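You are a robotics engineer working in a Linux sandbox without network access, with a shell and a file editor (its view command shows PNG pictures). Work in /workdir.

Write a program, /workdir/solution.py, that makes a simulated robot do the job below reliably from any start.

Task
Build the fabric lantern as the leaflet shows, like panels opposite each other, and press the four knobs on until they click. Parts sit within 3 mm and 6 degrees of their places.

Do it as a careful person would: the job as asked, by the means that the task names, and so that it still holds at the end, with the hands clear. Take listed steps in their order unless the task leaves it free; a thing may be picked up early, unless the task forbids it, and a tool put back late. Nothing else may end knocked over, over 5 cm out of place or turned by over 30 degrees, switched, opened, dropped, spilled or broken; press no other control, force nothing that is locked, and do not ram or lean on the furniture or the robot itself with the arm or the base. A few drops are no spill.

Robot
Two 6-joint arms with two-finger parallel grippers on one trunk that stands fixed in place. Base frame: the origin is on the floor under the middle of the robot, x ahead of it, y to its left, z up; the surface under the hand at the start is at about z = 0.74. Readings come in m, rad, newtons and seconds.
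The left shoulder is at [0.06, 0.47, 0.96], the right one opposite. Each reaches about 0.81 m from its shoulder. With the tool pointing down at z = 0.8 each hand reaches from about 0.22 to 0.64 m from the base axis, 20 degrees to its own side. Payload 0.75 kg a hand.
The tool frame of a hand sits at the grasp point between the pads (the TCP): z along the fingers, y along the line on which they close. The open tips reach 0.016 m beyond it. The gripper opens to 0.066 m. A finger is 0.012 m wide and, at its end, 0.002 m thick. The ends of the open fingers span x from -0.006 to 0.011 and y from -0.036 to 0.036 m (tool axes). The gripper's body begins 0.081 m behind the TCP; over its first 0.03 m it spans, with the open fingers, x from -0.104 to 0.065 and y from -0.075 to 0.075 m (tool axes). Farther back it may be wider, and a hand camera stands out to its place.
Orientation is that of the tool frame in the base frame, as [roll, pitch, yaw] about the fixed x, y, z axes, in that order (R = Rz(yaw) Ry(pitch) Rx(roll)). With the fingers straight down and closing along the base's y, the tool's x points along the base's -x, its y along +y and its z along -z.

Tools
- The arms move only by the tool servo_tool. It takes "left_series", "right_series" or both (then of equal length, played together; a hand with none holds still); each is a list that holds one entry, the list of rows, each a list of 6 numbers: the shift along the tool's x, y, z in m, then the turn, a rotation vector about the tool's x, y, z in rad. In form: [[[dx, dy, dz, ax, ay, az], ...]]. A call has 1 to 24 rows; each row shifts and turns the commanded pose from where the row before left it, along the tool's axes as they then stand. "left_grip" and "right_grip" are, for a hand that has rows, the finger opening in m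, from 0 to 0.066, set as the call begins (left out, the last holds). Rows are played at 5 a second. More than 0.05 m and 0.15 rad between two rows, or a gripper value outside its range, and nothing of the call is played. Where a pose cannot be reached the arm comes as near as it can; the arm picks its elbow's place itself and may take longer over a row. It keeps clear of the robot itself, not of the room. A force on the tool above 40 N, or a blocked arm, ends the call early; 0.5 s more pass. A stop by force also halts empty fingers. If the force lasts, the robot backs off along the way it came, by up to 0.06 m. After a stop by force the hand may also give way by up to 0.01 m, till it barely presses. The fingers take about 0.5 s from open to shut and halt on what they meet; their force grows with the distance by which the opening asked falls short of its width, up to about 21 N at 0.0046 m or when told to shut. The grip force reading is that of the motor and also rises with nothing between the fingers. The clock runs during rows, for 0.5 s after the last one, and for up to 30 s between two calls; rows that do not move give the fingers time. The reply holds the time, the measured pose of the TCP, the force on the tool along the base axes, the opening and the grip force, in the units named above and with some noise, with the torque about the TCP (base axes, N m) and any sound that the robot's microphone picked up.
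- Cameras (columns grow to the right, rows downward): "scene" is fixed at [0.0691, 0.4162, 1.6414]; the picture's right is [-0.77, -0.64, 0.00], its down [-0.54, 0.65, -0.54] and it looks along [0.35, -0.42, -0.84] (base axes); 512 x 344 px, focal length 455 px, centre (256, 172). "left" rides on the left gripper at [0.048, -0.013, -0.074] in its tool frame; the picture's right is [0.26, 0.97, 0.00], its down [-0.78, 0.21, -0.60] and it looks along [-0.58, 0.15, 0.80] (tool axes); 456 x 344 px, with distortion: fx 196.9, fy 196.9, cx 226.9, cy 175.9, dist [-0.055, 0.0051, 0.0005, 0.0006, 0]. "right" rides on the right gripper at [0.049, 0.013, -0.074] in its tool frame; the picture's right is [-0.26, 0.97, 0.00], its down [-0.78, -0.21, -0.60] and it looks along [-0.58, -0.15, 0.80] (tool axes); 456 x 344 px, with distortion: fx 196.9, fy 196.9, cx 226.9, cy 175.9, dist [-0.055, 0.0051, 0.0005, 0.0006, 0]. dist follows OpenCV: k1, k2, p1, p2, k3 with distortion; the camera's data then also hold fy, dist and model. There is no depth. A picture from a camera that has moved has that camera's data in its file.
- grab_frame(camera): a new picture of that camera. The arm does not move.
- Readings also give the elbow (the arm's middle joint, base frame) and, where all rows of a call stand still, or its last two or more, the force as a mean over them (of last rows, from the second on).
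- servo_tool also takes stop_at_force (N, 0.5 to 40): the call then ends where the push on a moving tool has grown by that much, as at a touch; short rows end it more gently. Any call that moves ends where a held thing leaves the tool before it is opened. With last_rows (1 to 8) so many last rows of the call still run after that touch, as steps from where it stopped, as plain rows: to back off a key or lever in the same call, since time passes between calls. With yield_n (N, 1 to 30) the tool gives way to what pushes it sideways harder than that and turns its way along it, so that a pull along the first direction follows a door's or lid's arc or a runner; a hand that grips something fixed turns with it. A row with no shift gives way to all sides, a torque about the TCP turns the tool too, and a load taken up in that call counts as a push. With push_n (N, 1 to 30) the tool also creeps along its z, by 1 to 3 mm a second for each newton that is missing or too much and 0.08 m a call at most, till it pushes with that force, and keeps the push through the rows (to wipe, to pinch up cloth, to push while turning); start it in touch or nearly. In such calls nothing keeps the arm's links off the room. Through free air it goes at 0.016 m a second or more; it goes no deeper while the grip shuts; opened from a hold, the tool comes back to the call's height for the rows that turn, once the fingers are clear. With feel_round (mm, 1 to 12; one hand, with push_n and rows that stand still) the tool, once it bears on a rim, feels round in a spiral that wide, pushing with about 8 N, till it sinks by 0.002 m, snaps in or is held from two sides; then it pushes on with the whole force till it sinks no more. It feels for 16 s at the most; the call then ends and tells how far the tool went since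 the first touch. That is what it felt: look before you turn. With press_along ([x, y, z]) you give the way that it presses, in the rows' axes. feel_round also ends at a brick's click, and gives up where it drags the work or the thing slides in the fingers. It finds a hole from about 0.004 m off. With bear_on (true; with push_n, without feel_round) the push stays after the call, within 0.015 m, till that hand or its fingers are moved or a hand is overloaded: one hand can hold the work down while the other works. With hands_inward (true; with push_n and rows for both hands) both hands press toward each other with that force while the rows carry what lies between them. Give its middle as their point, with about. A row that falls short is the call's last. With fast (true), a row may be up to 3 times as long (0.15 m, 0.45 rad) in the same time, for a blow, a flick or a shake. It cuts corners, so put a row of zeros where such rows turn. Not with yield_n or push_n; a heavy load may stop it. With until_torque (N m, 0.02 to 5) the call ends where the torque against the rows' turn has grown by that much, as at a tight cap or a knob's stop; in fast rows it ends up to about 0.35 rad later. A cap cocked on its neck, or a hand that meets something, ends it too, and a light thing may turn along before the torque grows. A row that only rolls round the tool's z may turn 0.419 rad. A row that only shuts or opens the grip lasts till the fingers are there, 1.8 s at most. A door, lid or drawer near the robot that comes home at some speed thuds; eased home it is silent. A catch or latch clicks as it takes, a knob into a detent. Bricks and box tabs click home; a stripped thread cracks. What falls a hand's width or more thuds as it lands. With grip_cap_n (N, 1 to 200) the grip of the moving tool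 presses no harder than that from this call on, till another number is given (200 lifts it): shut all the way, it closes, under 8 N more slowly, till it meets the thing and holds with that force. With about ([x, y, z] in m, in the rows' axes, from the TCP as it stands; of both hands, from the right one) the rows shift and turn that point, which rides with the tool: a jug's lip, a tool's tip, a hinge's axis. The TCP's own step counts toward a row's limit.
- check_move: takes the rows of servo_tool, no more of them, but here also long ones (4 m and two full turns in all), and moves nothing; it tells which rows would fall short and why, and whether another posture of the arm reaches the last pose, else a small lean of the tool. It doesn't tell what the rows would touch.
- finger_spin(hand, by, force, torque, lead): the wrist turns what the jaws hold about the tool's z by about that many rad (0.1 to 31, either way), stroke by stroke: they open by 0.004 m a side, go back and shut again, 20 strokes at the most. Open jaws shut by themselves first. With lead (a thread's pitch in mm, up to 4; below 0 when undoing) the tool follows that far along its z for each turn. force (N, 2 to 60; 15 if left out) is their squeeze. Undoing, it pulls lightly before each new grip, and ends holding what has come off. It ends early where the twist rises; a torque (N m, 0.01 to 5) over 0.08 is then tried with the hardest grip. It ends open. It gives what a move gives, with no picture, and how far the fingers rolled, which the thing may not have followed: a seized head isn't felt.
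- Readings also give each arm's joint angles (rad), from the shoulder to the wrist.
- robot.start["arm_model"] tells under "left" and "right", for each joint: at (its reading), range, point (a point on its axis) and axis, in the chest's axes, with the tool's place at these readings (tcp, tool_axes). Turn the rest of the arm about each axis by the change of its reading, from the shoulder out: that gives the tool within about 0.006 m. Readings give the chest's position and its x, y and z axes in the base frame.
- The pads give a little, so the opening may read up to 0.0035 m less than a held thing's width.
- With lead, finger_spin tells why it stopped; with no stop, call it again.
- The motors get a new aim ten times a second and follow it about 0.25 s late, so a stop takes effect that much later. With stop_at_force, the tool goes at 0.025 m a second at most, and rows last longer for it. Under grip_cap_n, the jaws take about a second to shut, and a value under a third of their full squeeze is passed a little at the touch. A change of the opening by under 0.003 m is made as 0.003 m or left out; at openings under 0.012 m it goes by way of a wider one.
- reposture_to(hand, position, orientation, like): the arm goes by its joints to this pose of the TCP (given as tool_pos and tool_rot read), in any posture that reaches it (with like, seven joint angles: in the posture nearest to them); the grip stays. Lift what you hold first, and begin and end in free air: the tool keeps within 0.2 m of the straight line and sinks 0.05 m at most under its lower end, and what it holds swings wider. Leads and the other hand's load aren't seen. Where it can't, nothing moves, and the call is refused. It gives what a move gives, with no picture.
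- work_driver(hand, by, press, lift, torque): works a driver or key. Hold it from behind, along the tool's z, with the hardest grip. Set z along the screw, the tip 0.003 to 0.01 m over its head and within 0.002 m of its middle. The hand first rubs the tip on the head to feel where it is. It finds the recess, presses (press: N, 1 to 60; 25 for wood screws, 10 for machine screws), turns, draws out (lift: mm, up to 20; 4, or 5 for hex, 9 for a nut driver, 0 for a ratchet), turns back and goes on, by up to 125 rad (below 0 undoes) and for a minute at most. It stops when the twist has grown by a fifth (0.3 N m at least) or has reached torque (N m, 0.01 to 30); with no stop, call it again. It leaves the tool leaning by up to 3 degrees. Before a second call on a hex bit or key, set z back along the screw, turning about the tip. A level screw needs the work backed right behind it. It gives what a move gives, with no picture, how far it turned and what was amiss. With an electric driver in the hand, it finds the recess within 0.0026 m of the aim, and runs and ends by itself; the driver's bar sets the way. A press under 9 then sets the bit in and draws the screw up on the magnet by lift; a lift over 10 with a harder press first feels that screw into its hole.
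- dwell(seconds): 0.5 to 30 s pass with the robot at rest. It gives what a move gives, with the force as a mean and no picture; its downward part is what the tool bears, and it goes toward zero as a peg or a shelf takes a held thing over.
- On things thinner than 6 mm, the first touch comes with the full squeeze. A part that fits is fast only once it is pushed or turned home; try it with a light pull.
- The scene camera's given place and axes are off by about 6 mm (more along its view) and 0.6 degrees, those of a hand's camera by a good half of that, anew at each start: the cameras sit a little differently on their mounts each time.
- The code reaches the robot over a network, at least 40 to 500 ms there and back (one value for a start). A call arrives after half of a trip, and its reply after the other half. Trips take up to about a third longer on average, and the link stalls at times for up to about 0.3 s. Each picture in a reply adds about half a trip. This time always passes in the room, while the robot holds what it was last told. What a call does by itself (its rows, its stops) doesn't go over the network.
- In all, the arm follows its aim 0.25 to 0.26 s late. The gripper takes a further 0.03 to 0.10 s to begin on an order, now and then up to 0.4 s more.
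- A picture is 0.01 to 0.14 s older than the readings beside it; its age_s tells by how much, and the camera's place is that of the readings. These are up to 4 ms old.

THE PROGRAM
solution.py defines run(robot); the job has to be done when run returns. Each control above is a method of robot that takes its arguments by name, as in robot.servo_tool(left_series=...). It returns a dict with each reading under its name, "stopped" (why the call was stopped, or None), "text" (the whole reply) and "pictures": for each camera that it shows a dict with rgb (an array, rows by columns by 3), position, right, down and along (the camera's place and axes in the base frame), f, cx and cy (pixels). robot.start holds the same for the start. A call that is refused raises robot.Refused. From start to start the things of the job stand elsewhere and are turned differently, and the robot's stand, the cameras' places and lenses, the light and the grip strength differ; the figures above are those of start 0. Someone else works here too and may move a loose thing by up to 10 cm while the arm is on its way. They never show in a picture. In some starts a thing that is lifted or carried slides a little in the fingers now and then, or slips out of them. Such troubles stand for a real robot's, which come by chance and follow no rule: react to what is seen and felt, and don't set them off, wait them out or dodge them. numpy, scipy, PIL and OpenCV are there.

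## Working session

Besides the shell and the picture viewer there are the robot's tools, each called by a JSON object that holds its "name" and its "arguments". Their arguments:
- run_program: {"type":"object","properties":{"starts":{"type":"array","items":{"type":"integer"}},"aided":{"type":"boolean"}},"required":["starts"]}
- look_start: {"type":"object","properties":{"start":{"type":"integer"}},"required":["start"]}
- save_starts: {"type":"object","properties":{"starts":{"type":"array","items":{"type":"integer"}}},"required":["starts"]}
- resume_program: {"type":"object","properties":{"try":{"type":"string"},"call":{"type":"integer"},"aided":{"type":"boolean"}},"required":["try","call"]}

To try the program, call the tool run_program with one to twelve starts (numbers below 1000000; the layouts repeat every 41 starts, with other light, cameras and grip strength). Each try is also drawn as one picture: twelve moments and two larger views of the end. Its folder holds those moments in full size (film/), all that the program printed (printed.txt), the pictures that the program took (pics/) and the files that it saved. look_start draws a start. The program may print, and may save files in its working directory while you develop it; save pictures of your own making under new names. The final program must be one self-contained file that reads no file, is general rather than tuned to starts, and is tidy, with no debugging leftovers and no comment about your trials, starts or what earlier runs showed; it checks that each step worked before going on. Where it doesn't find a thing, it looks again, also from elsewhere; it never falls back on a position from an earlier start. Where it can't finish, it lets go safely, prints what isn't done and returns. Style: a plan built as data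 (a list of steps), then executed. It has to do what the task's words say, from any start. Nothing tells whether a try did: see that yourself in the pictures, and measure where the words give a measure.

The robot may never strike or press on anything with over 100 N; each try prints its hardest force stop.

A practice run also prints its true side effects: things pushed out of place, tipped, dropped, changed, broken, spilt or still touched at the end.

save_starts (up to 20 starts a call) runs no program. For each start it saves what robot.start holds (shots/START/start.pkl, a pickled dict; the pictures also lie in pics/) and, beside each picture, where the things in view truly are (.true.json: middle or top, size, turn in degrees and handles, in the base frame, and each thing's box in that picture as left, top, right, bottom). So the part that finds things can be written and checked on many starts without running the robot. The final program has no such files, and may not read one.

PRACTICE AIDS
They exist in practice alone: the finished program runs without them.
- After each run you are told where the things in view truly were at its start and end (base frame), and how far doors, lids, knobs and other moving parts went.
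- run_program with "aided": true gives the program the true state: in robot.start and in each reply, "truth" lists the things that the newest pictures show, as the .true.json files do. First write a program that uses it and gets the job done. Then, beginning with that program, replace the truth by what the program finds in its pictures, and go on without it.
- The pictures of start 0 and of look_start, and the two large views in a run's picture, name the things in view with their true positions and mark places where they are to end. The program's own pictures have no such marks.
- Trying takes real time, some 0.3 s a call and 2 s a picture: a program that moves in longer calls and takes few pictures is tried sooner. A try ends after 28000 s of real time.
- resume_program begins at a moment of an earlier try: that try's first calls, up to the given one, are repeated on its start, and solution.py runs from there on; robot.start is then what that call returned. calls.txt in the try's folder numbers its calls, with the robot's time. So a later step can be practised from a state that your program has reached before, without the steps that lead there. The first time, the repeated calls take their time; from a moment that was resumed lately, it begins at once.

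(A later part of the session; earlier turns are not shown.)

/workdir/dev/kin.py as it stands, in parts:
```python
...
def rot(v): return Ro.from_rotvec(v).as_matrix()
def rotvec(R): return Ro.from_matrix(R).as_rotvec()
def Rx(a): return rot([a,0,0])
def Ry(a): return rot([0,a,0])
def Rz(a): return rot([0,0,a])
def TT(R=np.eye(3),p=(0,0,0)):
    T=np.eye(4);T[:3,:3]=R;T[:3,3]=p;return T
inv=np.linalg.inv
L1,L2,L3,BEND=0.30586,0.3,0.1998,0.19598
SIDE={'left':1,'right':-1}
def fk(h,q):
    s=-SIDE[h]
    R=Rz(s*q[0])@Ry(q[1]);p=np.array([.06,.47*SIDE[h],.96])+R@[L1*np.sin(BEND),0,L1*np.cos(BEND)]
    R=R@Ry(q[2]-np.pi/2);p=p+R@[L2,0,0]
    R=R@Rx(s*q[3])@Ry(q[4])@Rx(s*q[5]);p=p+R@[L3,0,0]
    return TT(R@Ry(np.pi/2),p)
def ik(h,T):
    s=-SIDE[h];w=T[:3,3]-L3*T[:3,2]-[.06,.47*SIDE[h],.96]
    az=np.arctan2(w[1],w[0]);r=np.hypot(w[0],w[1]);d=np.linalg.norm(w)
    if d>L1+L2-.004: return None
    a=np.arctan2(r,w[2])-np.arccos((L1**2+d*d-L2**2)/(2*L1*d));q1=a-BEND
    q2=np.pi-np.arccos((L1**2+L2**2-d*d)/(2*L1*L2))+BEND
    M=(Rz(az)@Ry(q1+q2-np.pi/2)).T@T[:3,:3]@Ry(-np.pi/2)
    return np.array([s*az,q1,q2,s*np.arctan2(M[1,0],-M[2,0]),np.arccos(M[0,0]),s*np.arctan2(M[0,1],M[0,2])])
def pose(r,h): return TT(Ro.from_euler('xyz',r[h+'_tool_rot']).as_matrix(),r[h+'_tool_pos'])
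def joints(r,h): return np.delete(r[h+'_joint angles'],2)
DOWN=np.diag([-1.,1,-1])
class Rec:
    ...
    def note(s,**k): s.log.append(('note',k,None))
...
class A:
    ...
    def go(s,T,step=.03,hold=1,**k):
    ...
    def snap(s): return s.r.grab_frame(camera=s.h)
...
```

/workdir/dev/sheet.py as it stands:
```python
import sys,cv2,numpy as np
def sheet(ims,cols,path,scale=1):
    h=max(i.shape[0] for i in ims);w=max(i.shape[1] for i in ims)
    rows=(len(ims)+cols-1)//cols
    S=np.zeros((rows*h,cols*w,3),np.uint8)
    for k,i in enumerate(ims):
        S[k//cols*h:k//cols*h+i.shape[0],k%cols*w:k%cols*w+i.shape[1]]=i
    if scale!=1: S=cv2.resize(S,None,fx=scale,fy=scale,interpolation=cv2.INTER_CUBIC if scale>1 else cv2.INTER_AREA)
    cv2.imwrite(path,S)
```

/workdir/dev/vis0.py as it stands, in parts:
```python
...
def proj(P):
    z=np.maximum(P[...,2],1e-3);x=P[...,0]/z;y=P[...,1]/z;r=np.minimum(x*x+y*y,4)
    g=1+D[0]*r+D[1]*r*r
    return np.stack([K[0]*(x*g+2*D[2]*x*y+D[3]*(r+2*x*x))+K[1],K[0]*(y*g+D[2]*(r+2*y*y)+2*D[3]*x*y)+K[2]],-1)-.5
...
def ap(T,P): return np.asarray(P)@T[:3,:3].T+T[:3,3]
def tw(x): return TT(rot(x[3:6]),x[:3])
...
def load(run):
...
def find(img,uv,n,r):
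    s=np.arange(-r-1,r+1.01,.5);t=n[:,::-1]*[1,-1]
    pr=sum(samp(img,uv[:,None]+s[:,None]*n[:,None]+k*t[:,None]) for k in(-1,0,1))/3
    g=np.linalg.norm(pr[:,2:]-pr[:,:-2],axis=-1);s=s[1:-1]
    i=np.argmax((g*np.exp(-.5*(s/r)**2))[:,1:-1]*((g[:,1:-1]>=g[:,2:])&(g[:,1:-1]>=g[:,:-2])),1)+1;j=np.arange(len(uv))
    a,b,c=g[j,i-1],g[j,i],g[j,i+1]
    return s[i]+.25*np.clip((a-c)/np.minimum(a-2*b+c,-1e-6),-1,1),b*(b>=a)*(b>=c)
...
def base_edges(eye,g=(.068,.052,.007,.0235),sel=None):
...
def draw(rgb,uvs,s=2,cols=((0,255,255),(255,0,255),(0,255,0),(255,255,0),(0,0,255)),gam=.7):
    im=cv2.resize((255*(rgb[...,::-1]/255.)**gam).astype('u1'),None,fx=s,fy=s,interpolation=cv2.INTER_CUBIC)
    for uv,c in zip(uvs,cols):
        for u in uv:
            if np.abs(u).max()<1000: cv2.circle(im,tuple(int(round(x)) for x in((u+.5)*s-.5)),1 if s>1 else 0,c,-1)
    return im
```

View /workdir/v/a.png

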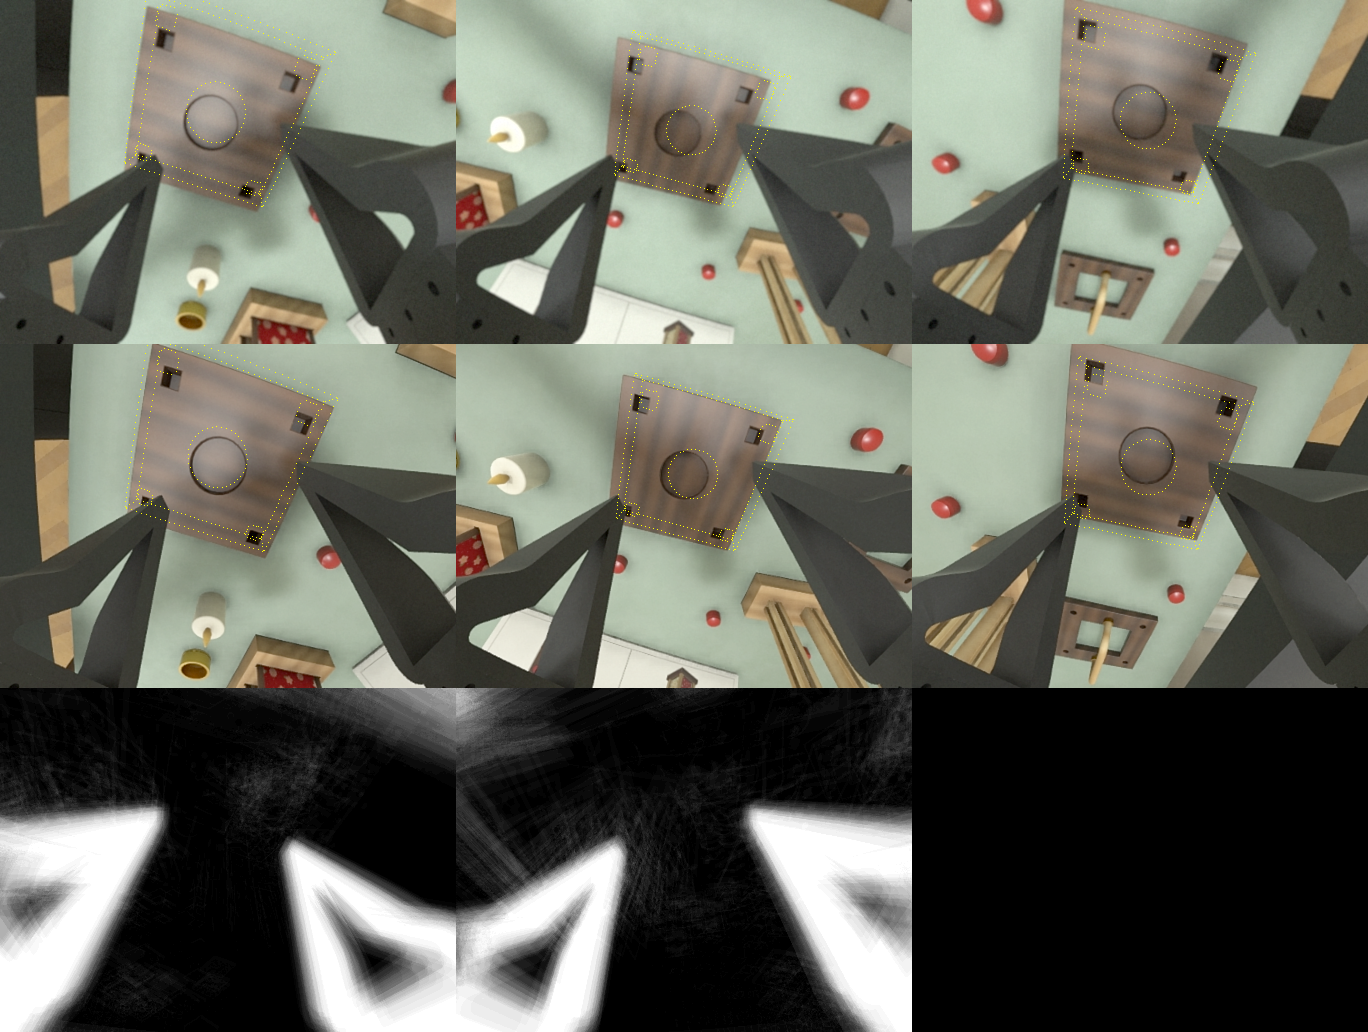

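```bash
cd /workdir/dev; cat > cal1.py <<'E'
from vis0 import *
from scipy.optimize import least_squares
def fitbase(v,mask,X,g):
    f=v['rgb'].astype('f4');fb=cv2.GaussianBlur(f,(0,0),1.)
    gr=np.clip((fb[...,1]-fb[...,0])/(fb[...,1]+fb[...,0]+20),-.02,.08)[...,None].repeat(3,-1)*500
    img=cv2.GaussianBlur(f,(0,0),.6)
    for r in(20,14,8,5,3,2,2,2):
        E,ok,kind=base_edges(inv(X)[:3,3],g);ok=ok&((kind==0)|(r<4));idx=np.where(ok)[0]
        uv=proj(ap(X,E[idx,:3]));t=proj(ap(X,E[idx,:3]+1e-4*E[idx,3:]))-uv;t/=np.linalg.norm(t,axis=1)[:,None];n=t[:,::-1]*[1,-1]
        d,w=find(gr if r>4 else img,uv,n,r);m=uv+d[:,None]*n
        ii=np.clip(m.round().astype(int),0,[455,343])
        k=(mask[ii[:,1],ii[:,0]]==0)&(w>6)&(m>3).all(1)&(m<[452,340]).all(1)
        idx,m,n=idx[k],m[k],n[k]
        if len(idx)<30: return None
        s=least_squares(lambda x:np.r_[((proj(ap(X@tw(x),E[idx,:3]))-m)*n).sum(1),x[3:]*(r*3 if r>4 else 0)],np.zeros(6),loss='cauchy',f_scale=r/5,x_scale=[1e-3]*3+[1e-2]*3)
        X=X@tw(s.x)
    return dict(X=X,idx=idx,m=m,n=n,res=s.fun[:-3],kind=kind[idx])
def fmask(V):
    A_=np.array([cv2.GaussianBlur(v['rgb'],(0,0),1).astype(int) for v in V])
    return cv2.dilate((((A_[...,1]-A_[...,0]<12)&(A_[...,0]-A_[...,1]<6)&(A_.max(-1)<95)).mean(0)>.9).astype('u1'),np.ones((9,9)))
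if __name__=='__main__':
  out={};ims=[]
  for run in('007_start14','007_start55'):
    V=[v for v in load(run) if v['h']=='right'];mask=fmask(V);B=TT(np.eye(3),[.325,-.014,.764]);g=(.068,.05,.007,.0235)
    for v in V:
        v.update(fitbase(v,mask,inv(v['C'])@B,g))
    def res(x):
        E=base_edges(np.zeros(3),(.068,x[0],x[1],.02))[0]
        return np.concatenate([((proj(ap(v['X'],E[v['idx'],:3]))-v['m'])*v['n']).sum(1) for v in V])
    print(least_squares(res,[.05,.007],loss='cauchy',f_scale=.3).x)
    for v in V[::3]:
        Ct=B@inv(v['X']);Tt=Ct@inv(v['C'])@v['T'];E=inv(v['T'])@Tt
        print(v['q'].round(2),'dp',((Tt-v['T'])[:3,3]*1e3).round(1),'dr world',np.degrees(v['T'][:3,:3]@rotvec(E[:3,:3])).round(1),len(v['res']),np.median(np.abs(v['res'])).round(2))
    ims+=[draw(v['rgb'],[v['m']],1) for v in V[1::10]]
    out[run]=V
  pickle.dump(out,open('cal1.pkl','wb'));sheet(ims,3,'../v/a.png')
E
python3 cal1.py
```

```text
[0.05003882 0.00633887]
[0.89 0.68 1.21 0.32 1.16 1.91] dp [4.  4.9 5.7] dr world [ 2.5  0.5 -0.7] 107 0.15
[ 1.18  0.6   1.35 -0.26  1.12  2.  ] dp [-2.4  7.4  4.4] dr world [ 2.1  1.  -0. ] 135 0.13
[0.98 0.3  1.83 0.14 0.69 1.12] dp [-0.8  8.2  8.4] dr world [ 1.5  0.2 -1.1] 132 0.13
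[0.96 0.77 1.06 0.19 1.41 0.73] dp [-4.   8.7  5.2] dr world [ 2.2 -0.  -0.5] 123 0.15
[1.01 0.7  1.26 0.08 1.25 0.32] dp [-6.1  6.9  4.9] dr world [ 2.5  0.2 -0.4] 109 0.14
[ 0.98  0.71  1.23  0.17  1.25 -0.2 ] dp [-7.1  4.9  5.4] dr world [ 2.5 -0.2 -0.7] 107 0.12
[ 0.98  0.72  1.02  0.06  1.54 -0.59] dp [-6.6  3.5  4.6] dr world [ 2.4  0.3 -0.4] 134 0.21
[ 1.1   0.9   0.86 -0.14  1.54 -0.93] dp [-7.5  0.6  3.3] dr world [2.7 0.6 0.1] 122 0.17
[ 1.14  0.83  0.91 -0.17  1.55 -1.34] dp [-4.8 -1.7  3.5] dr world [3.3 1.2 0.2] 127 0.13
[ 1.11  0.44  1.48 -0.2   1.12 -1.74] dp [-2.8 -0.5  3.9] dr world [ 2.4  1.2 -0.1] 135 0.18
[0.05025771 0.00633153]
[0.9  0.68 1.21 0.31 1.16 1.92] dp [-2.1  2.2  0.6] dr world [ 2.7  0.1 -0.8] 126 0.16
[ 1.18  0.61  1.34 -0.26  1.12  2.  ] dp [-3.9  0.3 -0.8] dr world [2.8 1.1 0.2] 132 0.09
[0.98 0.3  1.83 0.14 0.69 1.13] dp [1.1 3.1 1.5] dr world [ 2.   0.5 -0.8] 129 0.11
[0.96 0.77 1.07 0.18 1.42 0.74] dp [-0.8  3.3 -0.9] dr world [ 2.5  0.6 -0.5] 124 0.12
[1.02 0.7  1.26 0.08 1.26 0.32] dp [-0.3  3.7 -1. ] dr world [ 2.5  0.7 -0.5] 106 0.09
[ 0.98  0.7   1.24  0.16  1.24 -0.2 ] dp [-0.4  5.8 -0.4] dr world [ 2.2  0.4 -0.6] 109 0.09
[ 0.98  0.72  1.03  0.06  1.54 -0.59] dp [-1.2  6.  -1.5] dr world [ 2.2  0.7 -0.2] 144 0.11
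[ 1.1   0.89  0.86 -0.15  1.55 -0.93] dp [-2.6  5.9 -2.3] dr world [2.2 0.9 0.1] 118 0.1
[ 1.14  0.83  0.9  -0.17  1.55 -1.35] dp [-3.7  5.4 -2. ] dr world [2.4 0.9 0.1] 125 0.09
[ 1.11  0.44  1.49 -0.2   1.12 -1.75] dp [-4.3  6.4 -1.2] dr world [ 2.   0.6 -0.1] 144 0.1
```

```bash
cd /workdir/dev; cat > cal2.py <<'E'
from cal1 import *
np.set_printoptions(suppress=True,linewidth=200)
CAM={'left':TT(rot([-.5438,-.419,1.265]),[.0479,-.0131,-.0733]),'right':TT(rot([-.4486,-.5831,1.7592]),[.0484,.0128,-.0734])}
out=pickle.load(open('cal1.pkl','rb'));B=TT(np.eye(3),[.325,-.014,.764])
E=base_edges(np.zeros(3),(.068,.05,.0064,.02))[0]
for run,V in out.items():
    h=V[0]['h']
    C=np.array([np.r_[(inv(v['T'])@v['C'])[:3,3],rotvec((inv(v['T'])@v['C'])[:3,:3])] for v in V]);print('cam',C.mean(0).round(5),C.std(0).round(5))
    for v in V: v['qq']=ik(h,v['C']@inv(CAM[h]))
    print('q vs ik',np.std([v['qq']-v['q'] for v in V],0).round(5))
    def Xs(x,v): return inv(fk(h,v['qq']+x[:6])@TT(np.eye(3),x[6:9])@CAM[h]@TT(rot(x[9:12])))@B@TT(Rz(x[14]),[x[12],x[13],0])
    sig=np.r_[[.03]*6,[.003]*3,[.006]*3,.0003,.0003,.005]
    def res(x): return np.concatenate([((proj(ap(Xs(x,v),E[v['idx'],:3]))-v['m'])*v['n']).sum(1) for v in V]+[x/sig*.5])
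    s=least_squares(res,np.zeros(15),loss='soft_l1',f_scale=.5,x_scale=sig)
    print(run,'dq deg',np.degrees(s.x[:6]).round(2),'cam mm',(s.x[6:9]*1e3).round(1),np.degrees(s.x[9:12]).round(2),s.x[12:].round(4),'res',np.median(np.abs(s.fun)))
    for v in V[::2]:
        Ta=B@inv(v['X'])@inv(CAM[h]);Tb=B@inv(Xs(s.x,v))@inv(CAM[h])
        print(((Ta-Tb)[:3,3]*1e3).round(1),np.degrees(rotvec(Ta[:3,:3]@Tb[:3,:3].T)).round(2),((ik(h,Ta)-ik(h,Tb))*1e3).round(0),((v['qq']-ik(h,v['cmd']))*1e3).round(0))
E
python3 cal2.py
```

```text
cam [ 0.04851  0.01291 -0.0736  -0.44785 -0.58269  1.75904] [0.00025 0.00026 0.00022 0.00155 0.00143 0.00103]
q vs ik [0.00071 0.00124 0.00219 0.00169 0.00147 0.00101]
007_start14 dq deg [ 0.33 -0.4   0.13  1.37 -1.72 -0.33] cam mm [ 1.3  5.6 -1.1] [-0.2  -0.28 -0.26] [0.0003 0.005  0.0107] res 0.2585401410695491
[ 1.1 -1.3 -0.7] [0.51 0.56 0.07] [ -8.   1.   5.  16.  -1. -16.] [-10.  -1.  -4.  -1.  14.  -3.]
[ 1.4 -0.3 -0.4] [0.14 0.4  0.09] [ -6.   3.  -3.  14.   2. -16.] [ -6.  19. -13.   1.   8.  -7.]
[-13.1   4.3  -4.1] [-1.33 -4.45 -1.31] [  70.   13.    9. -159.   14.  188.] [ -1.  18. -13.  -4.  14.  13.]
[1.3 1.1 0.6] [-0.22  0.55 -0.17] [ -3.   7. -15.   6.  17.  -2.] [ -8.  21. -18.  -6.  10.   1.]
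[-0.1 -1.2 -0.8] [ 0.39 -0.16  0.05] [ -2. -10.  20.   2. -17.  -7.] [-0.  0. -5. -6.  6.  5.]
[-0.6  0.   0.5] [-0.06 -0.02 -0.04] [ 2. -1. -0. -1.  3.  2.] [-2. 17. -7. -7.  6.  0.]
[ 1.2 -0.6  0.1] [0.37 0.57 0.14] [ -7.   0.  -0.  12.   1. -14.] [ 2. 21. -9. -4.  4. -2.]
[ 1.8 -2.9 -0. ] [0.78 0.79 0.2 ] [-18.  -0.   6.  32.   6. -40.] [  8.  13. -11.  -9.  10.  15.]
[-17.9   1.5  -1.1] [-0.73 -3.56 -0.59] [  78.    1.   20. -127.   30.  163.] [ -1.  11.  -3. -11.   8.   6.]
[2.  0.5 0.1] [-0.1  0.7 -0.1] [ -6.  13. -23.   9.  18.  -5.] [  1.  29. -15.  -9.  -1.   5.]
[ 1.5  0.1 -0. ] [ 0.07  0.44 -0.05] [ -6.   3.  -6.  11.   4. -11.] [-3. 10.  1. -6.  2. -5.]
[ 2.2 -0.1  0.5] [0.02 0.75 0.04] [ -9.   7. -14.  13.  13. -14.] [  8.  27. -11.  -9.   4.  13.]
[ 2.2 -1.1  0.1] [0.57 0.86 0.01] [-11.  -3.   4.  17.  -5. -14.] [-1. -9. 10. -5.  2.  2.]
[-0.6 -2.4  0.4] [ 0.86 -0.05 -0.42] [ -5. -13.  26.  20. -22. -16.] [ 2. -6. -2. -3. -5.  7.]
[1.6 2.2 0.8] [-0.6   0.5   0.14] [  0.  25. -46.  -0.  35.   4.] [ 5. -5.  9. -9. -4.  9.]
cam [ 0.04862  0.01277 -0.07357 -0.44811 -0.58275  1.75905] [0.00021 0.00024 0.00021 0.00098 0.0011  0.00123]
q vs ik [0.00069 0.001   0.00162 0.00082 0.00122 0.00127]
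007_start55 dq deg [ 0.32 -0.27 -0.01  1.39 -1.59 -0.42] cam mm [-2.1 -1.9  3. ] [0.28 0.01 0.01] [0.0003 0.0046 0.011 ] res 0.1828382115544459
[ 0.9 -0.4 -0.2] [0.21 0.42 0.07] [-5.  3. -4.  9.  5. -8.] [-6. -5.  3. -8. 12.  5.]
[ 1.3 -0.1  0.1] [0.11 0.41 0.09] [ -6.   2.  -5.  14.   5. -16.] [-2. 14. -2. -3. -1. -5.]
[0.4 0.3 0.5] [-0.13  0.23  0.03] [-2.  2. -6.  8.  7. -9.] [-2. 19. -9. -5.  5.  4.]
[1.3 0.9 0.7] [-0.22  0.56 -0.07] [ -4.   6. -15.   7.  18.  -4.] [ -6.  15. -10.  -4.  10.   9.]
[ 0.8 -1.2 -0.5] [0.42 0.2  0.06] [ -5.  -4.  11.   7.  -8. -10.] [ -0.  -5.   4. -10.   0.   5.]
[-0.4  0.2  0.7] [-0.12  0.08 -0.05] [ 1. -0. -3.  3.  6. -2.] [-4. 16. -5. -6.  3. -4.]
[ 1.  -0.7 -0. ] [0.31 0.37 0.06] [ -6.  -1.   2.   9.  -1. -10.] [  5.  23. -12.  -7.   9.   4.]
[ 1.3 -2.4 -0.5] [0.64 0.53 0.15] [-14.  -0.   6.  26.   2. -32.] [  6.  10.  -1. -10.  -2.   9.]
[0.5 0.5 1.9] [-0.31  0.43 -0.03] [ -3.   1. -12.  17.  15. -19.] [ -3.  14.  -4. -16.   6.   5.]
[ 1.2 -0.1 -0. ] [ 0.06  0.51 -0.01] [ -5.   6. -11.   7.   9.  -5.] [  1.  27. -14. -13.   1.   8.]
[ 0.7 -0.   0.1] [0.09 0.32 0.03] [-4.  1. -3.  8.  1. -8.] [-3.  6.  6. -9.  2. -6.]
[ 1.6 -0.1 -0.1] [0.07 0.52 0.04] [ -6.   5.  -8.  10.   7. -10.] [  9.  24. -10. -15.   6.  11.]
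[ 1.1 -0.8  0.5] [ 0.44  0.46 -0.02] [-6. -6.  8. 10. -7. -7.] [-2. -1.  2. -7.  3. -4.]
[-0.6 -1.5  0. ] [ 0.63 -0.09 -0.32] [ -3. -10.  20.  13. -18. -10.] [ -6.  -5. -10.  -3.  10.   3.]
[1.2 1.1 0.5] [-0.28  0.39  0.04] [ -1.  14. -27.   2.  21.   1.] [ 3. -8. 14. -9. -6.  2.]
```

```bash
cd /workdir/dev; cat > cal3.py <<'E'
from cal1 import *
np.set_printoptions(suppress=True,linewidth=200)
CAM={'left':TT(rot([-.5438,-.419,1.265]),[.0479,-.0131,-.0733]),'right':TT(rot([-.448,-.5827,1.759]),[.04855,.01285,-.0736])}
def grav(h,q):
    # rough gravity torques
    s=-SIDE[h]
    def U(q):
        R=Ry(q[1]);p1=R@[L1*np.sin(BEND),0,L1*np.cos(BEND)];R=R@Ry(q[2]-np.pi/2);p2=p1+R@[L2,0,0]
        R=R@Rx(s*q[3])@Ry(q[4])@Rx(s*q[5]);p3=p2+R@[.1,0,.012]
        return 9.81*(.8*.68*p1[2]+.75*(p1[2]*.45+p2[2]*.55)+.7*p3[2])
    return -np.array([(U(q+1e-4*e)-U(q-1e-4*e))/2e-4 for e in np.eye(6)])
if __name__=='__main__':
  out=pickle.load(open('cal1.pkl','rb'));B=TT(np.eye(3),[.325,-.014,.764]);g=(.068,.05,.0064,.02)
  E=base_edges(np.zeros(3),g)[0]
  for run,V in out.items():
    h=V[0]['h'];mask=fmask(V)
    for v in V: v['qq']=ik(h,v['C']@inv(CAM[h]));v['g']=grav(h,v['qq']);v['e']=v['qq']-ik(h,v['cmd'])
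    for a,b in zip(V[1:],V): a['dir']=np.sign(a['qq']-b['qq'])
    V=V[1:]
    def Xs(x,v): return inv(TT(np.eye(3),x[12:15])@fk(h,v['qq']+x[:6]+x[15:21]*v['g']+x[21:27]*np.tanh(v['g']/.05)+x[27:33]*v['dir'])@TT(np.eye(3),x[6:9])@CAM[h]@TT(rot(x[9:12])))@B@TT(Rz(x[33]))
    x=np.zeros(34)
    for it,(a,b,c,d) in enumerate([(1,0,0,0),(1,0,0,0),(0,1,0,0),(0,0,1,0),(0,1,1,0),(0,1,1,1),(1,1,1,1)]):
        sig=np.r_[[.03]*6,[.003]*3,[.006]*3,[.0003+a*.005]*3,b*np.array([0,.005,.01,.05,.05,.05]),c*np.array([0,0,0,.01,.01,.01]),[.005*d]*6,.005]
        def res(y):
            r=np.concatenate([((proj(ap(Xs(y*sig,v),E[v['idx'],:3]))-v['m'])*v['n']).sum(1) for v in V])
            return np.r_[r/(1+(r/.5)**2)**.35,y*1.]
        s=least_squares(res,np.zeros(34),max_nfev=15);x=s.x*sig
        if it==0:
            for v in V: v.update(fitbase(v,mask,Xs(x,v),g,(4,3,2,2,2)))
            print('single',np.median(np.abs(np.concatenate([v['res'] for v in V]))));continue
        print((a,b,c,d),'res %.3f'%np.median(np.abs(s.fun)),'dq',np.degrees(x[:6]).round(2),'cam',(x[6:9]*1e3).round(1),np.degrees(x[9:12]).round(2),'mount',(x[12:15]*1e3).round(1),'flex',(x[16:21]*1e3).round(1),'play',(x[24:27]*1e3).round(1),'dir',(x[27:33]*1e3).round(1))
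    for v in V[::2]:
        Ta=B@inv(v['X'])@inv(CAM[h]);Tb=B@inv(Xs(x,v))@inv(CAM[h])
        print(((Ta-Tb)[:3,3]*1e3).round(1),np.degrees(rotvec(Ta[:3,:3]@Tb[:3,:3].T)).round(2),v['g'].round(2))
E
sed -i 's/def fitbase(v,mask,X,g):/def fitbase(v,mask,X,g,rs=(20,14,8,5,3,2,2,2)):/; s/for r in(20,14,8,5,3,2,2,2):/for r in rs:/' cal1.py; python3 cal3.py
```

```text
single 0.11595622457790314
(1, 0, 0, 0) res 0.194 dq [-0.25 -0.32  0.04  1.4  -1.6  -0.35] cam [ 1.3  5.2 -0.8] [-0.19 -0.19 -0.23] mount [-4.6 -2.   0.6] flex [0. 0. 0. 0. 0.] play [0. 0. 0.] dir [0. 0. 0. 0. 0. 0.]
(0, 1, 0, 0) res 0.221 dq [ 0.07 -0.98  0.56  1.4  -1.6  -0.21] cam [ 1.8  5.6 -2.3] [-0.29 -0.25 -0.27] mount [-0.5 -0.7 -0.1] flex [  1.1   0.1   0.7 -10.  -18.1] play [0. 0. 0.] dir [0. 0. 0. 0. 0. 0.]
(0, 0, 1, 0) res 0.237 dq [ 0.07 -0.53  0.45  1.4  -1.61 -0.16] cam [ 2.   5.4 -1.1] [-0.35 -0.19 -0.22] mount [-1.  -1.6  0.5] flex [ 0.  0. -0. -0.  0.] play [ 0.5 -1.2 -1. ] dir [0. 0. 0. 0. 0. 0.]
(0, 1, 1, 0) res 0.211 dq [ 0.07 -1.23  0.74  1.4  -1.7  -0.22] cam [ 1.7  5.5 -1.7] [-0.25 -0.24 -0.26] mount [-0.4 -0.6 -0.1] flex [ 1.2  0.2 -5.6 -3.5 -2. ] play [ 1.2 -1.  -1.3] dir [0. 0. 0. 0. 0. 0.]
(0, 1, 1, 1) res 0.210 dq [ 0.07 -1.16  0.7   1.4  -1.7  -0.23] cam [ 1.7  5.5 -2. ] [-0.25 -0.24 -0.26] mount [-0.4 -0.6 -0.1] flex [ 1.2  0.2 -7.4 -3.9 -1.3] play [ 1.2 -0.9 -1.1] dir [-0.   0.1  0.  -0.2  0.1  0.7]
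(1, 1, 1, 1) res 0.191 dq [-0.32 -0.56  0.26  1.39 -1.52 -0.43] cam [ 1.3  5.2 -2.9] [-0.11 -0.2  -0.24] mount [-5.2 -1.6 -2.3] flex [  0.3  -1.3 -14.9  -5.5  -1.4] play [ 0.6 -0.1 -0.9] dir [-0.1  0.1  0.  -0.4  0.1  0.7]
[ 1.2  0.2 -0.5] [-0.13  0.68  0.06] [-0.    7.65  3.04 -0.06  0.02 -0.  ]
[ 0.8 -0.7  0.1] [0.23 0.31 0.11] [-0.    7.35  3.07  0.22  0.01  0.01]
[ 1.6 -0.8 -0.7] [ 0.19  0.61 -0.  ] [-0.    8.41  3.2  -0.1  -0.07 -0.  ]
[-2.2 -1.5  0.3] [ 0.48 -0.26  0.32] [-0.    7.2   3.07  0.26  0.01 -0.  ]
[ 0.6 -0.1 -0.2] [0.07 0.18 0.06] [-0.    8.07  3.15 -0.07 -0.02  0.  ]
[ 0.7 -0.5 -0.2] [0.22 0.28 0.05] [-0.    8.36  3.17 -0.01 -0.06 -0.  ]
[ 0.4  0.1 -0.1] [ 0.15  0.22 -0.05] [-0.    7.43  3.01 -0.14  0.11  0.02]
[ 0.1 -0.5 -0.2] [0.27 0.12 0.05] [-0.    7.83  3.11 -0.11  0.05  0.01]
[ 0.8 -1.3  0.4] [0.52 0.38 0.06] [-0.    8.13  3.24  0.02  0.02 -0.  ]
[ 0.4 -2.2 -0.1] [ 0.59  0.31 -0.04] [-0.    7.2   3.02 -0.2   0.05  0.01]
[ 0.8 -0.6  0.1] [0.25 0.47 0.02] [-0.    8.48  3.16  0.03 -0.06  0.  ]
[ 1.  -2.3 -0.4] [0.69 0.44 0.13] [-0.    5.99  2.86 -0.16  0.19 -0.03]
[ 1.  -2.5  0.3] [0.4  0.1  0.03] [-0.    7.18  3.07 -0.27 -0.01 -0.02]
[2.1 0.8 0.1] [-0.2   0.67  0.06] [-0.    6.66  3.13  0.04  0.05 -0.  ]
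[ 2.9 -1.3 -0.3] [0.4  0.98 0.07] [-0.    7.65  3.21  0.02 -0.01  0.  ]
single 0.08260065632486702
(1, 0, 0, 0) res 0.169 dq [-0.22 -0.22 -0.05  1.39 -1.56 -0.43] cam [-2. -2.  3.] [0.26 0.04 0.03] mount [-4.6 -1.9  0.3] flex [0. 0. 0. 0. 0.] play [0. 0. 0.] dir [0. 0. 0. 0. 0. 0.]
(0, 1, 0, 0) res 0.177 dq [ 0.1  -0.89  0.46  1.4  -1.6  -0.33] cam [-1.7 -1.7  1.8] [ 0.18 -0.02 -0.01] mount [-0.4 -0.6 -0.2] flex [  1.    0.5   2.4 -10.6 -23.9] play [0. 0. 0.] dir [0. 0. 0. 0. 0. 0.]
(0, 0, 1, 0) res 0.197 dq [ 0.1  -0.28  0.24  1.39 -1.55 -0.23] cam [-1.4 -1.8  2.4] [0.11 0.04 0.04] mount [-1.  -1.7  0.4] flex [ 0.  0. -0.  0.  0.] play [ 0.2 -1.1 -1.9] dir [0. 0. 0. 0. 0. 0.]
(0, 1, 1, 0) res 0.179 dq [ 0.1  -0.98  0.52  1.39 -1.64 -0.32] cam [-1.7 -1.7  2. ] [ 0.18 -0.02 -0.01] mount [-0.4 -0.6 -0.2] flex [ 1.1  0.6  1.8 -7.8 -1.4] play [ 0.2 -0.4 -1.7] dir [0. 0. 0. 0. 0. 0.]
(0, 1, 1, 1) res 0.180 dq [ 0.1  -1.07  0.58  1.4  -1.64 -0.32] cam [-1.8 -1.7  2. ] [ 0.2  -0.02 -0.01] mount [-0.4 -0.6 -0.2] flex [ 1.3  0.2  2.7 -6.1 -1.1] play [-0.  -0.5 -1.4] dir [ 0.1 -0.3 -0.2 -0.   0.   0.2]
(1, 1, 1, 1) res 0.160 dq [-0.25 -0.78  0.28  1.4  -1.4  -0.46] cam [-2.1 -1.8  0.7] [ 0.31 -0.01 -0.01] mount [-4.4 -1.2 -3.7] flex [ 0.8 -1.4 -5.8 -9.4 -1.2] play [-0.4  0.1 -1.1] dir [ 0.1 -0.2 -0.1 -0.1 -0.   0.1]
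[ 0.5 -0.4 -0.3] [0.2  0.29 0.06] [-0.    7.64  3.04 -0.06  0.02 -0.  ]
[ 0.2 -1.3  0.2] [0.4  0.21 0.11] [-0.    7.37  3.07  0.22  0.    0.01]
[ 0.5 -0.4 -0.9] [ 0.06  0.32 -0.02] [-0.    8.43  3.2  -0.1  -0.07 -0.  ]
[-1.1 -0.7  0.1] [ 0.28 -0.19  0.12] [-0.    7.24  3.07  0.26  0.   -0.  ]
[ 0.5 -0.4 -0.2] [0.23 0.18 0.05] [-0.    8.07  3.14 -0.07 -0.02  0.  ]
[ 0.4 -0.4 -0.2] [0.22 0.16 0.01] [-0.    8.36  3.17 -0.01 -0.07 -0.  ]
[0.1 0.  0.1] [ 0.08  0.2  -0.03] [-0.    7.42  3.02 -0.14  0.12  0.02]
[ 0.5 -0.3 -0.1] [0.21 0.29 0.04] [-0.    7.77  3.1  -0.11  0.05  0.01]
[ 0.8 -0.8  0.1] [0.34 0.31 0.09] [-0.    8.08  3.24  0.02  0.02 -0.  ]
[ 0.3 -1.2  0. ] [ 0.37  0.16 -0.01] [-0.    7.2   3.02 -0.19  0.05  0.01]
[ 1.  -0.6  0.1] [0.27 0.56 0.06] [-0.    8.46  3.16  0.03 -0.06  0.  ]
[ 0.7 -1.1 -0.1] [0.36 0.3  0.11] [-0.    5.99  2.87 -0.16  0.19 -0.03]
[ 0.9 -0.8  1. ] [-0.03  0.09  0.02] [-0.    7.18  3.07 -0.27 -0.01 -0.02]
[ 1.1  0.  -0.3] [ 0.02  0.36 -0.01] [-0.    6.65  3.13  0.04  0.05 -0.  ]
[ 1.4 -1.1 -0.2] [0.34 0.48 0.06] [-0.    7.63  3.21  0.02 -0.01  0.  ]
```

```bash
cd /workdir/dev; python3 - <<'E'
s=open('cal3.py').read()
s=s.replace("inv(TT(np.eye(3),x[12:15])@fk","inv(TT(rot([x[34],x[35],0]),x[12:15]+[.06,-.47,.96])@TT(np.eye(3),[-.06,.47,-.96])@fk").replace("zeros(34)","zeros(36)").replace("[.005*d]*6,.005]","[.005*d]*6,.005,.01,.01]").replace("'flex',","'tilt',np.degrees(x[34:]).round(2),'flex',")
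s=s.replace("[(1,0,0,0),(1,0,0,0),(0,1,0,0),(0,0,1,0),(0,1,1,0),(0,1,1,1),(1,1,1,1)]","[(1,0,0,0),(0,0,0,0),(1,0,0,0),(1,1,0,0),(1,0,1,0),(1,1,1,1)]").replace("V[::2]","V[::3]")
open('cal3.py','w').write(s)
E
python3 cal3.py
```

```text
single 0.11396975636702761
(0, 0, 0, 0) res 0.211 dq [-0.11 -0.94  0.19  1.38 -1.42 -0.31] cam [ 2.   5.4 -0.6] [-0.37 -0.21 -0.24] mount [-1.1 -1.9  0.6] tilt [-0.22  0.65] flex [-0. -0. -0. -0. -0.] play [-0. -0.  0.] dir [-0.  0. -0. -0. -0.  0.]
(1, 0, 0, 0) res 0.171 dq [-0.35  0.15 -0.08  1.38 -1.59 -0.46] cam [ 1.3  5.4 -1.3] [-0.2  -0.24 -0.27] mount [-4.2 -2.8  0.3] tilt [0.56 0.22] flex [ 0.  0. -0. -0. -0.] play [0. 0. 0.] dir [ 0. -0.  0. -0. -0. -0.]
(1, 1, 0, 0) res 0.171 dq [-0.37 -0.31  0.09  1.37 -1.52 -0.49] cam [ 1.3  5.4 -2.4] [-0.17 -0.25 -0.28] mount [-4.2 -2.4 -1.5] tilt [0.36 0.35] flex [ 0.3 -0.7 -6.9 -4.4 -9.6] play [0. 0. 0.] dir [0. 0. 0. 0. 0. 0.]
(1, 0, 1, 0) res 0.168 dq [-0.35  0.2  -0.03  1.38 -1.62 -0.46] cam [ 1.3  5.4 -1.2] [-0.2  -0.24 -0.27] mount [-4.1 -2.7  0.5] tilt [0.62 0.18] flex [-0. -0.  0.  0. -0.] play [ 0.2 -0.1 -1. ] dir [-0. -0.  0. -0.  0. -0.]
(1, 1, 1, 1) res 0.165 dq [-0.42 -0.24  0.09  1.38 -1.55 -0.55] cam [ 1.3  5.4 -2.6] [-0.15 -0.24 -0.28] mount [-4.6 -2.1 -1.3] tilt [0.37 0.33] flex [  0.2  -0.7 -12.3  -4.7  -1.4] play [ 0.5  0.1 -0.9] dir [-0.1  0.1  0.1 -0.4  0.1  0.5]
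[ 0.4  0.5 -0.3] [-0.31  0.26  0.02] [-0.    7.65  3.04 -0.06  0.02 -0.  ]
[-0.5 -0.1  0. ] [ 0.09 -0.24 -0.02] [-0.    6.46  2.9   0.17  0.14  0.03]
[-3.2 -1.3 -0.4] [ 0.39 -0.66  0.28] [-0.    7.2   3.07  0.26  0.01 -0.  ]
[-1.4  0.3  0.1] [-0.18 -0.35 -0.06] [-0.    6.17  2.84  0.18  0.18  0.01]
[-0.1  0.4 -0.1] [-0.04 -0.1  -0.07] [-0.    7.43  3.01 -0.14  0.11  0.02]
[-0.8  0.1  1.6] [-0.36  0.12 -0.03] [-0.    5.73  3.04  0.16  0.22 -0.02]
[-0.1 -1.7  0.2] [ 0.36 -0.   -0.06] [-0.    7.2   3.02 -0.2   0.05  0.01]
[ 0.4 -0.3  0.2] [ 0.09  0.13 -0.07] [-0.    7.39  3.2  -0.04  0.07 -0.01]
[ 0.1 -1.7  1.2] [ 0.09 -0.27  0.02] [-0.    7.18  3.07 -0.27 -0.01 -0.02]
[1.  2.  0.6] [-0.54  0.25  0.06] [-0.    7.81  3.21 -0.17 -0.06 -0.01]
single 0.08152013836414501
(0, 0, 0, 0) res 0.186 dq [-0.05 -0.76  0.1   1.37 -1.43 -0.38] cam [-1.5 -1.8  3.1] [0.11 0.04 0.03] mount [-1.2 -2.   0.6] tilt [-0.24  0.57] flex [ 0.  0. -0. -0. -0.] play [-0.  0. -0.] dir [ 0.  0. -0.  0.  0.  0.]
(1, 0, 0, 0) res 0.151 dq [-0.32  0.14 -0.14  1.38 -1.56 -0.54] cam [-2.2 -1.8  2.5] [ 0.28 -0.01 -0.01] mount [-4.3 -2.6 -0.1] tilt [0.46 0.18] flex [ 0.  0.  0. -0.  0.] play [-0. -0.  0.] dir [ 0. -0.  0.  0. -0.  0.]
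(1, 1, 0, 0) res 0.147 dq [-0.37 -0.51  0.18  1.37 -1.47 -0.58] cam [-2.1 -1.6  0.8] [ 0.29 -0.07 -0.06] mount [-4.1 -1.4 -3.3] tilt [0.37 0.28] flex [  0.6  -0.5  -6.5  -9.9 -22.5] play [ 0. -0. -0.] dir [ 0. -0. -0.  0.  0. -0.]
(1, 0, 1, 0) res 0.152 dq [-0.3   0.17 -0.14  1.37 -1.56 -0.51] cam [-2.1 -1.8  2.1] [ 0.27 -0.02 -0.02] mount [-4.3 -2.7 -0.8] tilt [0.5  0.17] flex [0. 0. 0. 0. 0.] play [-0.3 -0.3 -1.9] dir [ 0.  0. -0.  0. -0.  0.]
(1, 1, 1, 1) res 0.147 dq [-0.37 -0.41  0.16  1.38 -1.44 -0.58] cam [-2.1 -1.6  0.5] [ 0.3  -0.06 -0.06] mount [-4.2 -1.6 -3.7] tilt [0.45 0.23] flex [  0.6  -0.8  -4.4 -10.1  -2.1] play [-0.5  0.1 -1.6] dir [ 0.1 -0.2 -0.1 -0.1  0.1  0.2]
[-0.2  0.  -0.1] [-0.01 -0.1   0.02] [-0.    7.64  3.04 -0.06  0.02 -0.  ]
[-0.2  0.2  0. ] [-0.04 -0.11 -0.02] [-0.    6.47  2.9   0.17  0.14  0.03]
[-1.9 -0.5 -0.4] [ 0.19 -0.5   0.11] [-0.    7.24  3.07  0.26  0.   -0.  ]
[-0.4  0.3  0.5] [-0.22 -0.12 -0.06] [-0.    6.17  2.84  0.18  0.18  0.01]
[-0.4  0.3  0.2] [-0.11 -0.07 -0.06] [-0.    7.42  3.02 -0.14  0.12  0.02]
[0.2 0.4 1.1] [-0.32  0.22  0.07] [-0.    5.73  3.03  0.16  0.21 -0.02]
[-0.1 -0.7  0.3] [ 0.11 -0.09 -0.02] [-0.    7.2   3.02 -0.19  0.05  0.01]
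[ 0.6  0.3 -0.2] [-0.1   0.16  0.04] [-0.    7.37  3.2  -0.03  0.06 -0.01]
[0.2 0.1 1.8] [-0.35 -0.23  0.04] [-0.    7.18  3.07 -0.27 -0.01 -0.02]
[1.1 1.6 0.2] [-0.41  0.31  0.04] [-0.    7.8   3.21 -0.17 -0.06 -0.01]
```

```bash
cd /workdir
cat > dev/e2.py <<'E'
def main(r):
    R=A(r,'right');L=A(r,'left')
    home={'left':TT(DOWN,[.28,.42,1.08]),'right':TT(DOWN,[.28,-.42,1.08])}
    L.go(home['left']);R.go(home['right'])
    for a,T in((L,TT(Rz(-.2)@Ry(.3)@DOWN,[.42,.52,.84])),(R,TT(Rz(.3)@Ry(.3)@DOWN,[.40,-.52,.82]))):
        T2=T.copy();T2[2,3]=1;a.go(T2);a.go(T)
        for g in(.066,.05,.035,.02,.01,.0,.066):
            o=a.go(T,hold=5,**{a.h+'_grip':g});print(g,o[a.h+'_opening'],o[a.h+'_grasp_force']);a.snap()
        a.go(T2);a.go(home[a.h])
    r.note(tag='fric')
    T=TT(Rz(1.0)@DOWN,[.325,-.014,.9]);R.go(T);q=ik('right',T)
    for d in [.004]*12+[-.004]*18+[.002]*0+[.004]*14+[.001]*8:
        q=q+d*np.array([1,1,-1,1,1,1]);R.go(fk('right',q),hold=2)
    r.note(tag='press')
    R.go(T,right_grip=0.)
    for z in [.83,.80,.79,.785,.78,.775,.77,.765,.76,.75,.74,.73,.72,.74,.76,.78,.8,.85]:
        T[2,3]=z;o=R.go(T,hold=2)
        if z in(.79,.77,.75,.72): R.snap()
        if z==.72: print(o['text'])
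E
cat dev/kin.py dev/e2.py > solution.py
```

```text
(no output)
```

{"name": "run_program", "arguments": {"starts": [55], "aided": true}}

```text
start 55: the program ran to its end; ended at 153 s after 114 calls; force stops 1, the hardest at 44 N; side effects: none; picture: runs/008_start55/film.png
truly, at the start (base frame, m): lantern base middle [0.325, -0.014, 0.752], turned 0.0 degrees; brass candle cup middle [0.371, -0.291, 0.75], turned -72.0 degrees; battery candle middle [0.363, -0.176, 0.769], turned 136.0 degrees; grooved post middle [0.451, 0.295, 0.835], turned -178.0 degrees; red lantern panel middle [0.49, -0.242, 0.815], turned 1.0 degrees; grooved post middle [0.454, 0.243, 0.835], turned 92.0 degrees; cream lantern panel middle [0.491, -0.284, 0.815], turned 1.0 degrees; grooved post middle [0.456, 0.191, 0.835], turned 92.0 degrees; red lantern panel middle [0.492, -0.332, 0.815], turned 1.0 degrees; grooved post middle [0.458, 0.139, 0.835], turned -178.0 degrees; cream lantern panel middle [0.493, -0.386, 0.815], turned 1.0 degrees; lantern top frame middle [0.329, 0.263, 0.768], turned 86.0 degrees; red knob middle [0.461, -0.068, 0.749], turned 150.0 degrees; red knob middle [0.522, 0.081, 0.749], turned 18.0 degrees; red knob middle [0.248, 0.145, 0.749], turned -53.0 degrees; red knob middle [0.566, 0.256, 0.749], turned -37.0 degrees
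truly, at the end (base frame, m): lantern base middle [0.325, -0.014, 0.752], turned 0.0 degrees; brass candle cup middle [0.371, -0.291, 0.75], turned -72.0 degrees; battery candle middle [0.363, -0.176, 0.769], turned 136.0 degrees; grooved post middle [0.451, 0.295, 0.835], turned -178.0 degrees; red lantern panel middle [0.49, -0.242, 0.815], turned 1.0 degrees; grooved post middle [0.454, 0.243, 0.835], turned 92.0 degrees; cream lantern panel middle [0.491, -0.284, 0.815], turned 1.0 degrees; grooved post middle [0.456, 0.191, 0.835], turned 92.0 degrees; red lantern panel middle [0.492, -0.332, 0.815], turned 1.0 degrees; grooved post middle [0.458, 0.139, 0.835], turned -178.0 degrees; cream lantern panel middle [0.493, -0.386, 0.815], turned 1.0 degrees; lantern top frame middle [0.329, 0.263, 0.768], turned 86.0 degrees; red knob middle [0.461, -0.068, 0.749], turned 150.0 degrees; red knob middle [0.522, 0.081, 0.749], turned 18.0 degrees; red knob middle [0.248, 0.145, 0.749], turned -53.0 degrees; red knob middle [0.566, 0.256, 0.749], turned -37.0 degrees
```

```bash
cd /workdir/dev; grep -v '^go' ../runs/008_start55/log.txt | head -7; grep '^go' ../runs/008_start55/log.txt | tail -18 | cut -c10-; cat > plot.py <<'E'
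import cv2,numpy as np
COL=[(200,0,0),(0,0,220),(0,150,0),(200,0,200),(0,160,200),(0,0,0),(200,200,0)]
def plot(series,title='',w=440,h=260,line=True):
    im=np.full((h,w,3),255,'u1');X=np.concatenate([s[0] for s in series]);Y=np.concatenate([s[1] for s in series])
    x0,x1,y0,y1=X.min(),X.max()+1e-9,Y.min(),Y.max()+1e-9
    P=lambda x,y:(int(40+(x-x0)/(x1-x0)*(w-50)),int(h-20-(y-y0)/(y1-y0)*(h-40)))
    for t in np.linspace(0,1,5):
        y=y0+t*(y1-y0);x=x0+t*(x1-x0);cv2.line(im,P(x0,y),P(x1,y),(225,)*3);cv2.putText(im,'%.3g'%y,(0,P(x0,y)[1]),0,.35,(0,0,0));cv2.putText(im,'%.3g'%x,(P(x,y0)[0]-15,h-5),0,.35,(0,0,0))
    for s,c in zip(series,COL*9):
        p=[P(*a) for a in zip(*s)]
        if line: cv2.polylines(im,[np.array(p)],False,c)
        for a in p: cv2.circle(im,a,2,c,-1)
    cv2.putText(im,title,(50,14),0,.45,(0,0,0));return im
E
python3 - <<'E'
from vis0 import *
from plot import plot
np.set_printoptions(suppress=True,linewidth=200)
def jac(h,q):
    T=fk(h,q);return np.array([np.r_[(U-T)[:3,3],rotvec(U[:3,:3]@T[:3,:3].T)]/1e-6 for U in(fk(h,q+1e-6*e) for e in np.eye(6))]).T
D=[];tag=None
for n,k,o in pickle.load(open('../runs/008_start55/rec.pkl','rb')):
    if n=='servo_tool': last=o
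    if n=='note':
        tag=k.get('tag',tag)
        if 'cmd' in k and tag=='fric':
            q=ik('right',pose(last,'right'));D.append((ik('right',k['cmd']),q,jac('right',q).T@np.r_[last['right_mean force'],last['right_torque']],joints(last,'right')))
D=np.array(D);ims=[]
for j in range(6): ims.append(plot([((D[:,0,j]-D[0,0,j])*1e3,(D[:,1,j]-D[:,0,j])*1e3),((D[:,0,j]-D[0,0,j])*1e3,(D[:,3,j]-D[:,0,j])*1e3)],f'j{j} err vs cmd'))
for j in range(6): ims.append(plot([((D[:,0,j]-D[:,1,j])*1e3,D[:,2,j])],f'j{j} tau vs lag'));print(j,np.polyfit(D[:,0,j]-D[:,1,j],D[:,2,j],1))
sheet(ims,3,'../v/a.png')
E
```

```text
0.066 0.066 0.1
0.05 0.0499 0.0
0.035 0.035 0.0
0.02 0.02 0.1
0.01 0.0099 0.1
0.0 0.0 26.2
0.066 0.066 0.0
[ 0.325 -0.014  0.83 ] err [1.3 2.8 4.3] dq [  2.8  -1.1 -13.2  -6.5   5.6   8.5] F [0.8, 0.4, 2.6] None 129.8
[ 0.325 -0.014  0.8  ] err [1.3 2.9 5. ] dq [ 2.9 -4.5 -9.6 -6.8  3.4  9.2] F [0.1, 0.4, 2.8] None 131.1
[ 0.325 -0.014  0.79 ] err [1.7 3.3 4.9] dq [  2.7  -2.8 -12.6  -6.8   4.7   9.1] F [1.0, 0.6, 2.6] None 132.4
[ 0.325 -0.014  0.785] err [2.1 3.3 5.1] dq [  2.   -2.6 -13.7  -6.9   5.7   8.5] F [0.3, 1.9, 2.3] None 133.9
[ 0.325 -0.014  0.78 ] err [1.5 2.8 4. ] dq [  2.5  -2.1 -10.8  -6.8   4.2   9. ] F [-0.8, 0.8, 2.4] None 135.2
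[ 0.325 -0.014  0.775] err [1.6 2.4 4.4] dq [ 1.9 -4.  -8.6 -6.8  3.9  8.5] F [0.5, 1.9, 3.5] None 136.5
[ 0.325 -0.014  0.77 ] err [1.4 2.1 4.7] dq [ 2.3 -4.5 -8.7 -7.9  6.6  9.5] F [-0.9, -1.0, 2.9] None 137.8
[ 0.325 -0.014  0.765] err [1.8 2.6 5.8] dq [  2.2  -5.2 -11.5  -8.    9.1   9.4] F [-2.1, -4.6, 6.0] None 139.3
[ 0.325 -0.014  0.76 ] err [ 2.   2.8 10.8] dq [  2.1 -15.1 -10.8  -8.1  16.2   9.4] F [-3.9, -5.2, 10.5] None 140.6
[ 0.325 -0.014  0.75 ] err [ 3.   4.5 20.7] dq [  1.9 -34.9  -8.5  -7.6  22.7   9. ] F [-7.0, -11.4, 21.2] None 141.9
[ 0.325 -0.014  0.74 ] err [ 3.2  4.6 30.7] dq [  1.6 -54.2  -7.9  -7.6  41.3   8.8] F [-11.1, -16.9, 32.5] None 143.5
[ 0.325 -0.014  0.73 ] err [ 4.3  6.6 40.8] dq [ -0.4 -74.7  -4.8  -1.2  47.5   7.6] F [-0.2, 0.1, 3.6] stopped in row 2 (right hand): the force on the tool passed its limit at 44 N (the readings are from after the stop); the commanded pose is now the measured one 144.5
[ 0.325 -0.014  0.72 ] err [ 4.6  7.1 50.9] dq [ -0.4 -94.6  -3.   -1.3  64.6   7.7] F [-2.4, -3.5, 7.5] None 145.8
[ 0.325 -0.014  0.74 ] err [ 1.9  2.8 32.3] dq [  0.3 -55.3 -11.8  -2.2  60.2   8.8] F [5.1, 9.1, -5.4] None 147.4
[ 0.325 -0.014  0.76 ] err [ 0.8  1.  30.2] dq [  0.3 -50.6 -13.1  -1.8  62.8   8.5] F [2.2, 3.6, -4.9] None 148.7
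[ 0.325 -0.014  0.78 ] err [ 0.2  0.5 30.2] dq [  0.7 -47.  -19.9  -1.6  69.    7.8] F [-0.7, 0.1, -5.1] None 149.9
[ 0.325 -0.014  0.8  ] err [-0.2  0.1 29. ] dq [  1.  -42.9 -23.   -1.6  68.    8. ] F [0.6, 0.9, -4.5] None 151.2
[ 0.325 -0.014  0.85 ] err [-0.5  0.1 29.2] dq [  1.5 -32.2 -42.4  -1.5  76.7   7.3] F [-0.1, -0.3, -4.6] None 152.7Traceback (most recent call last):
  File "<stdin>", line 12, in <module>
KeyError: 'right_mean force'
```

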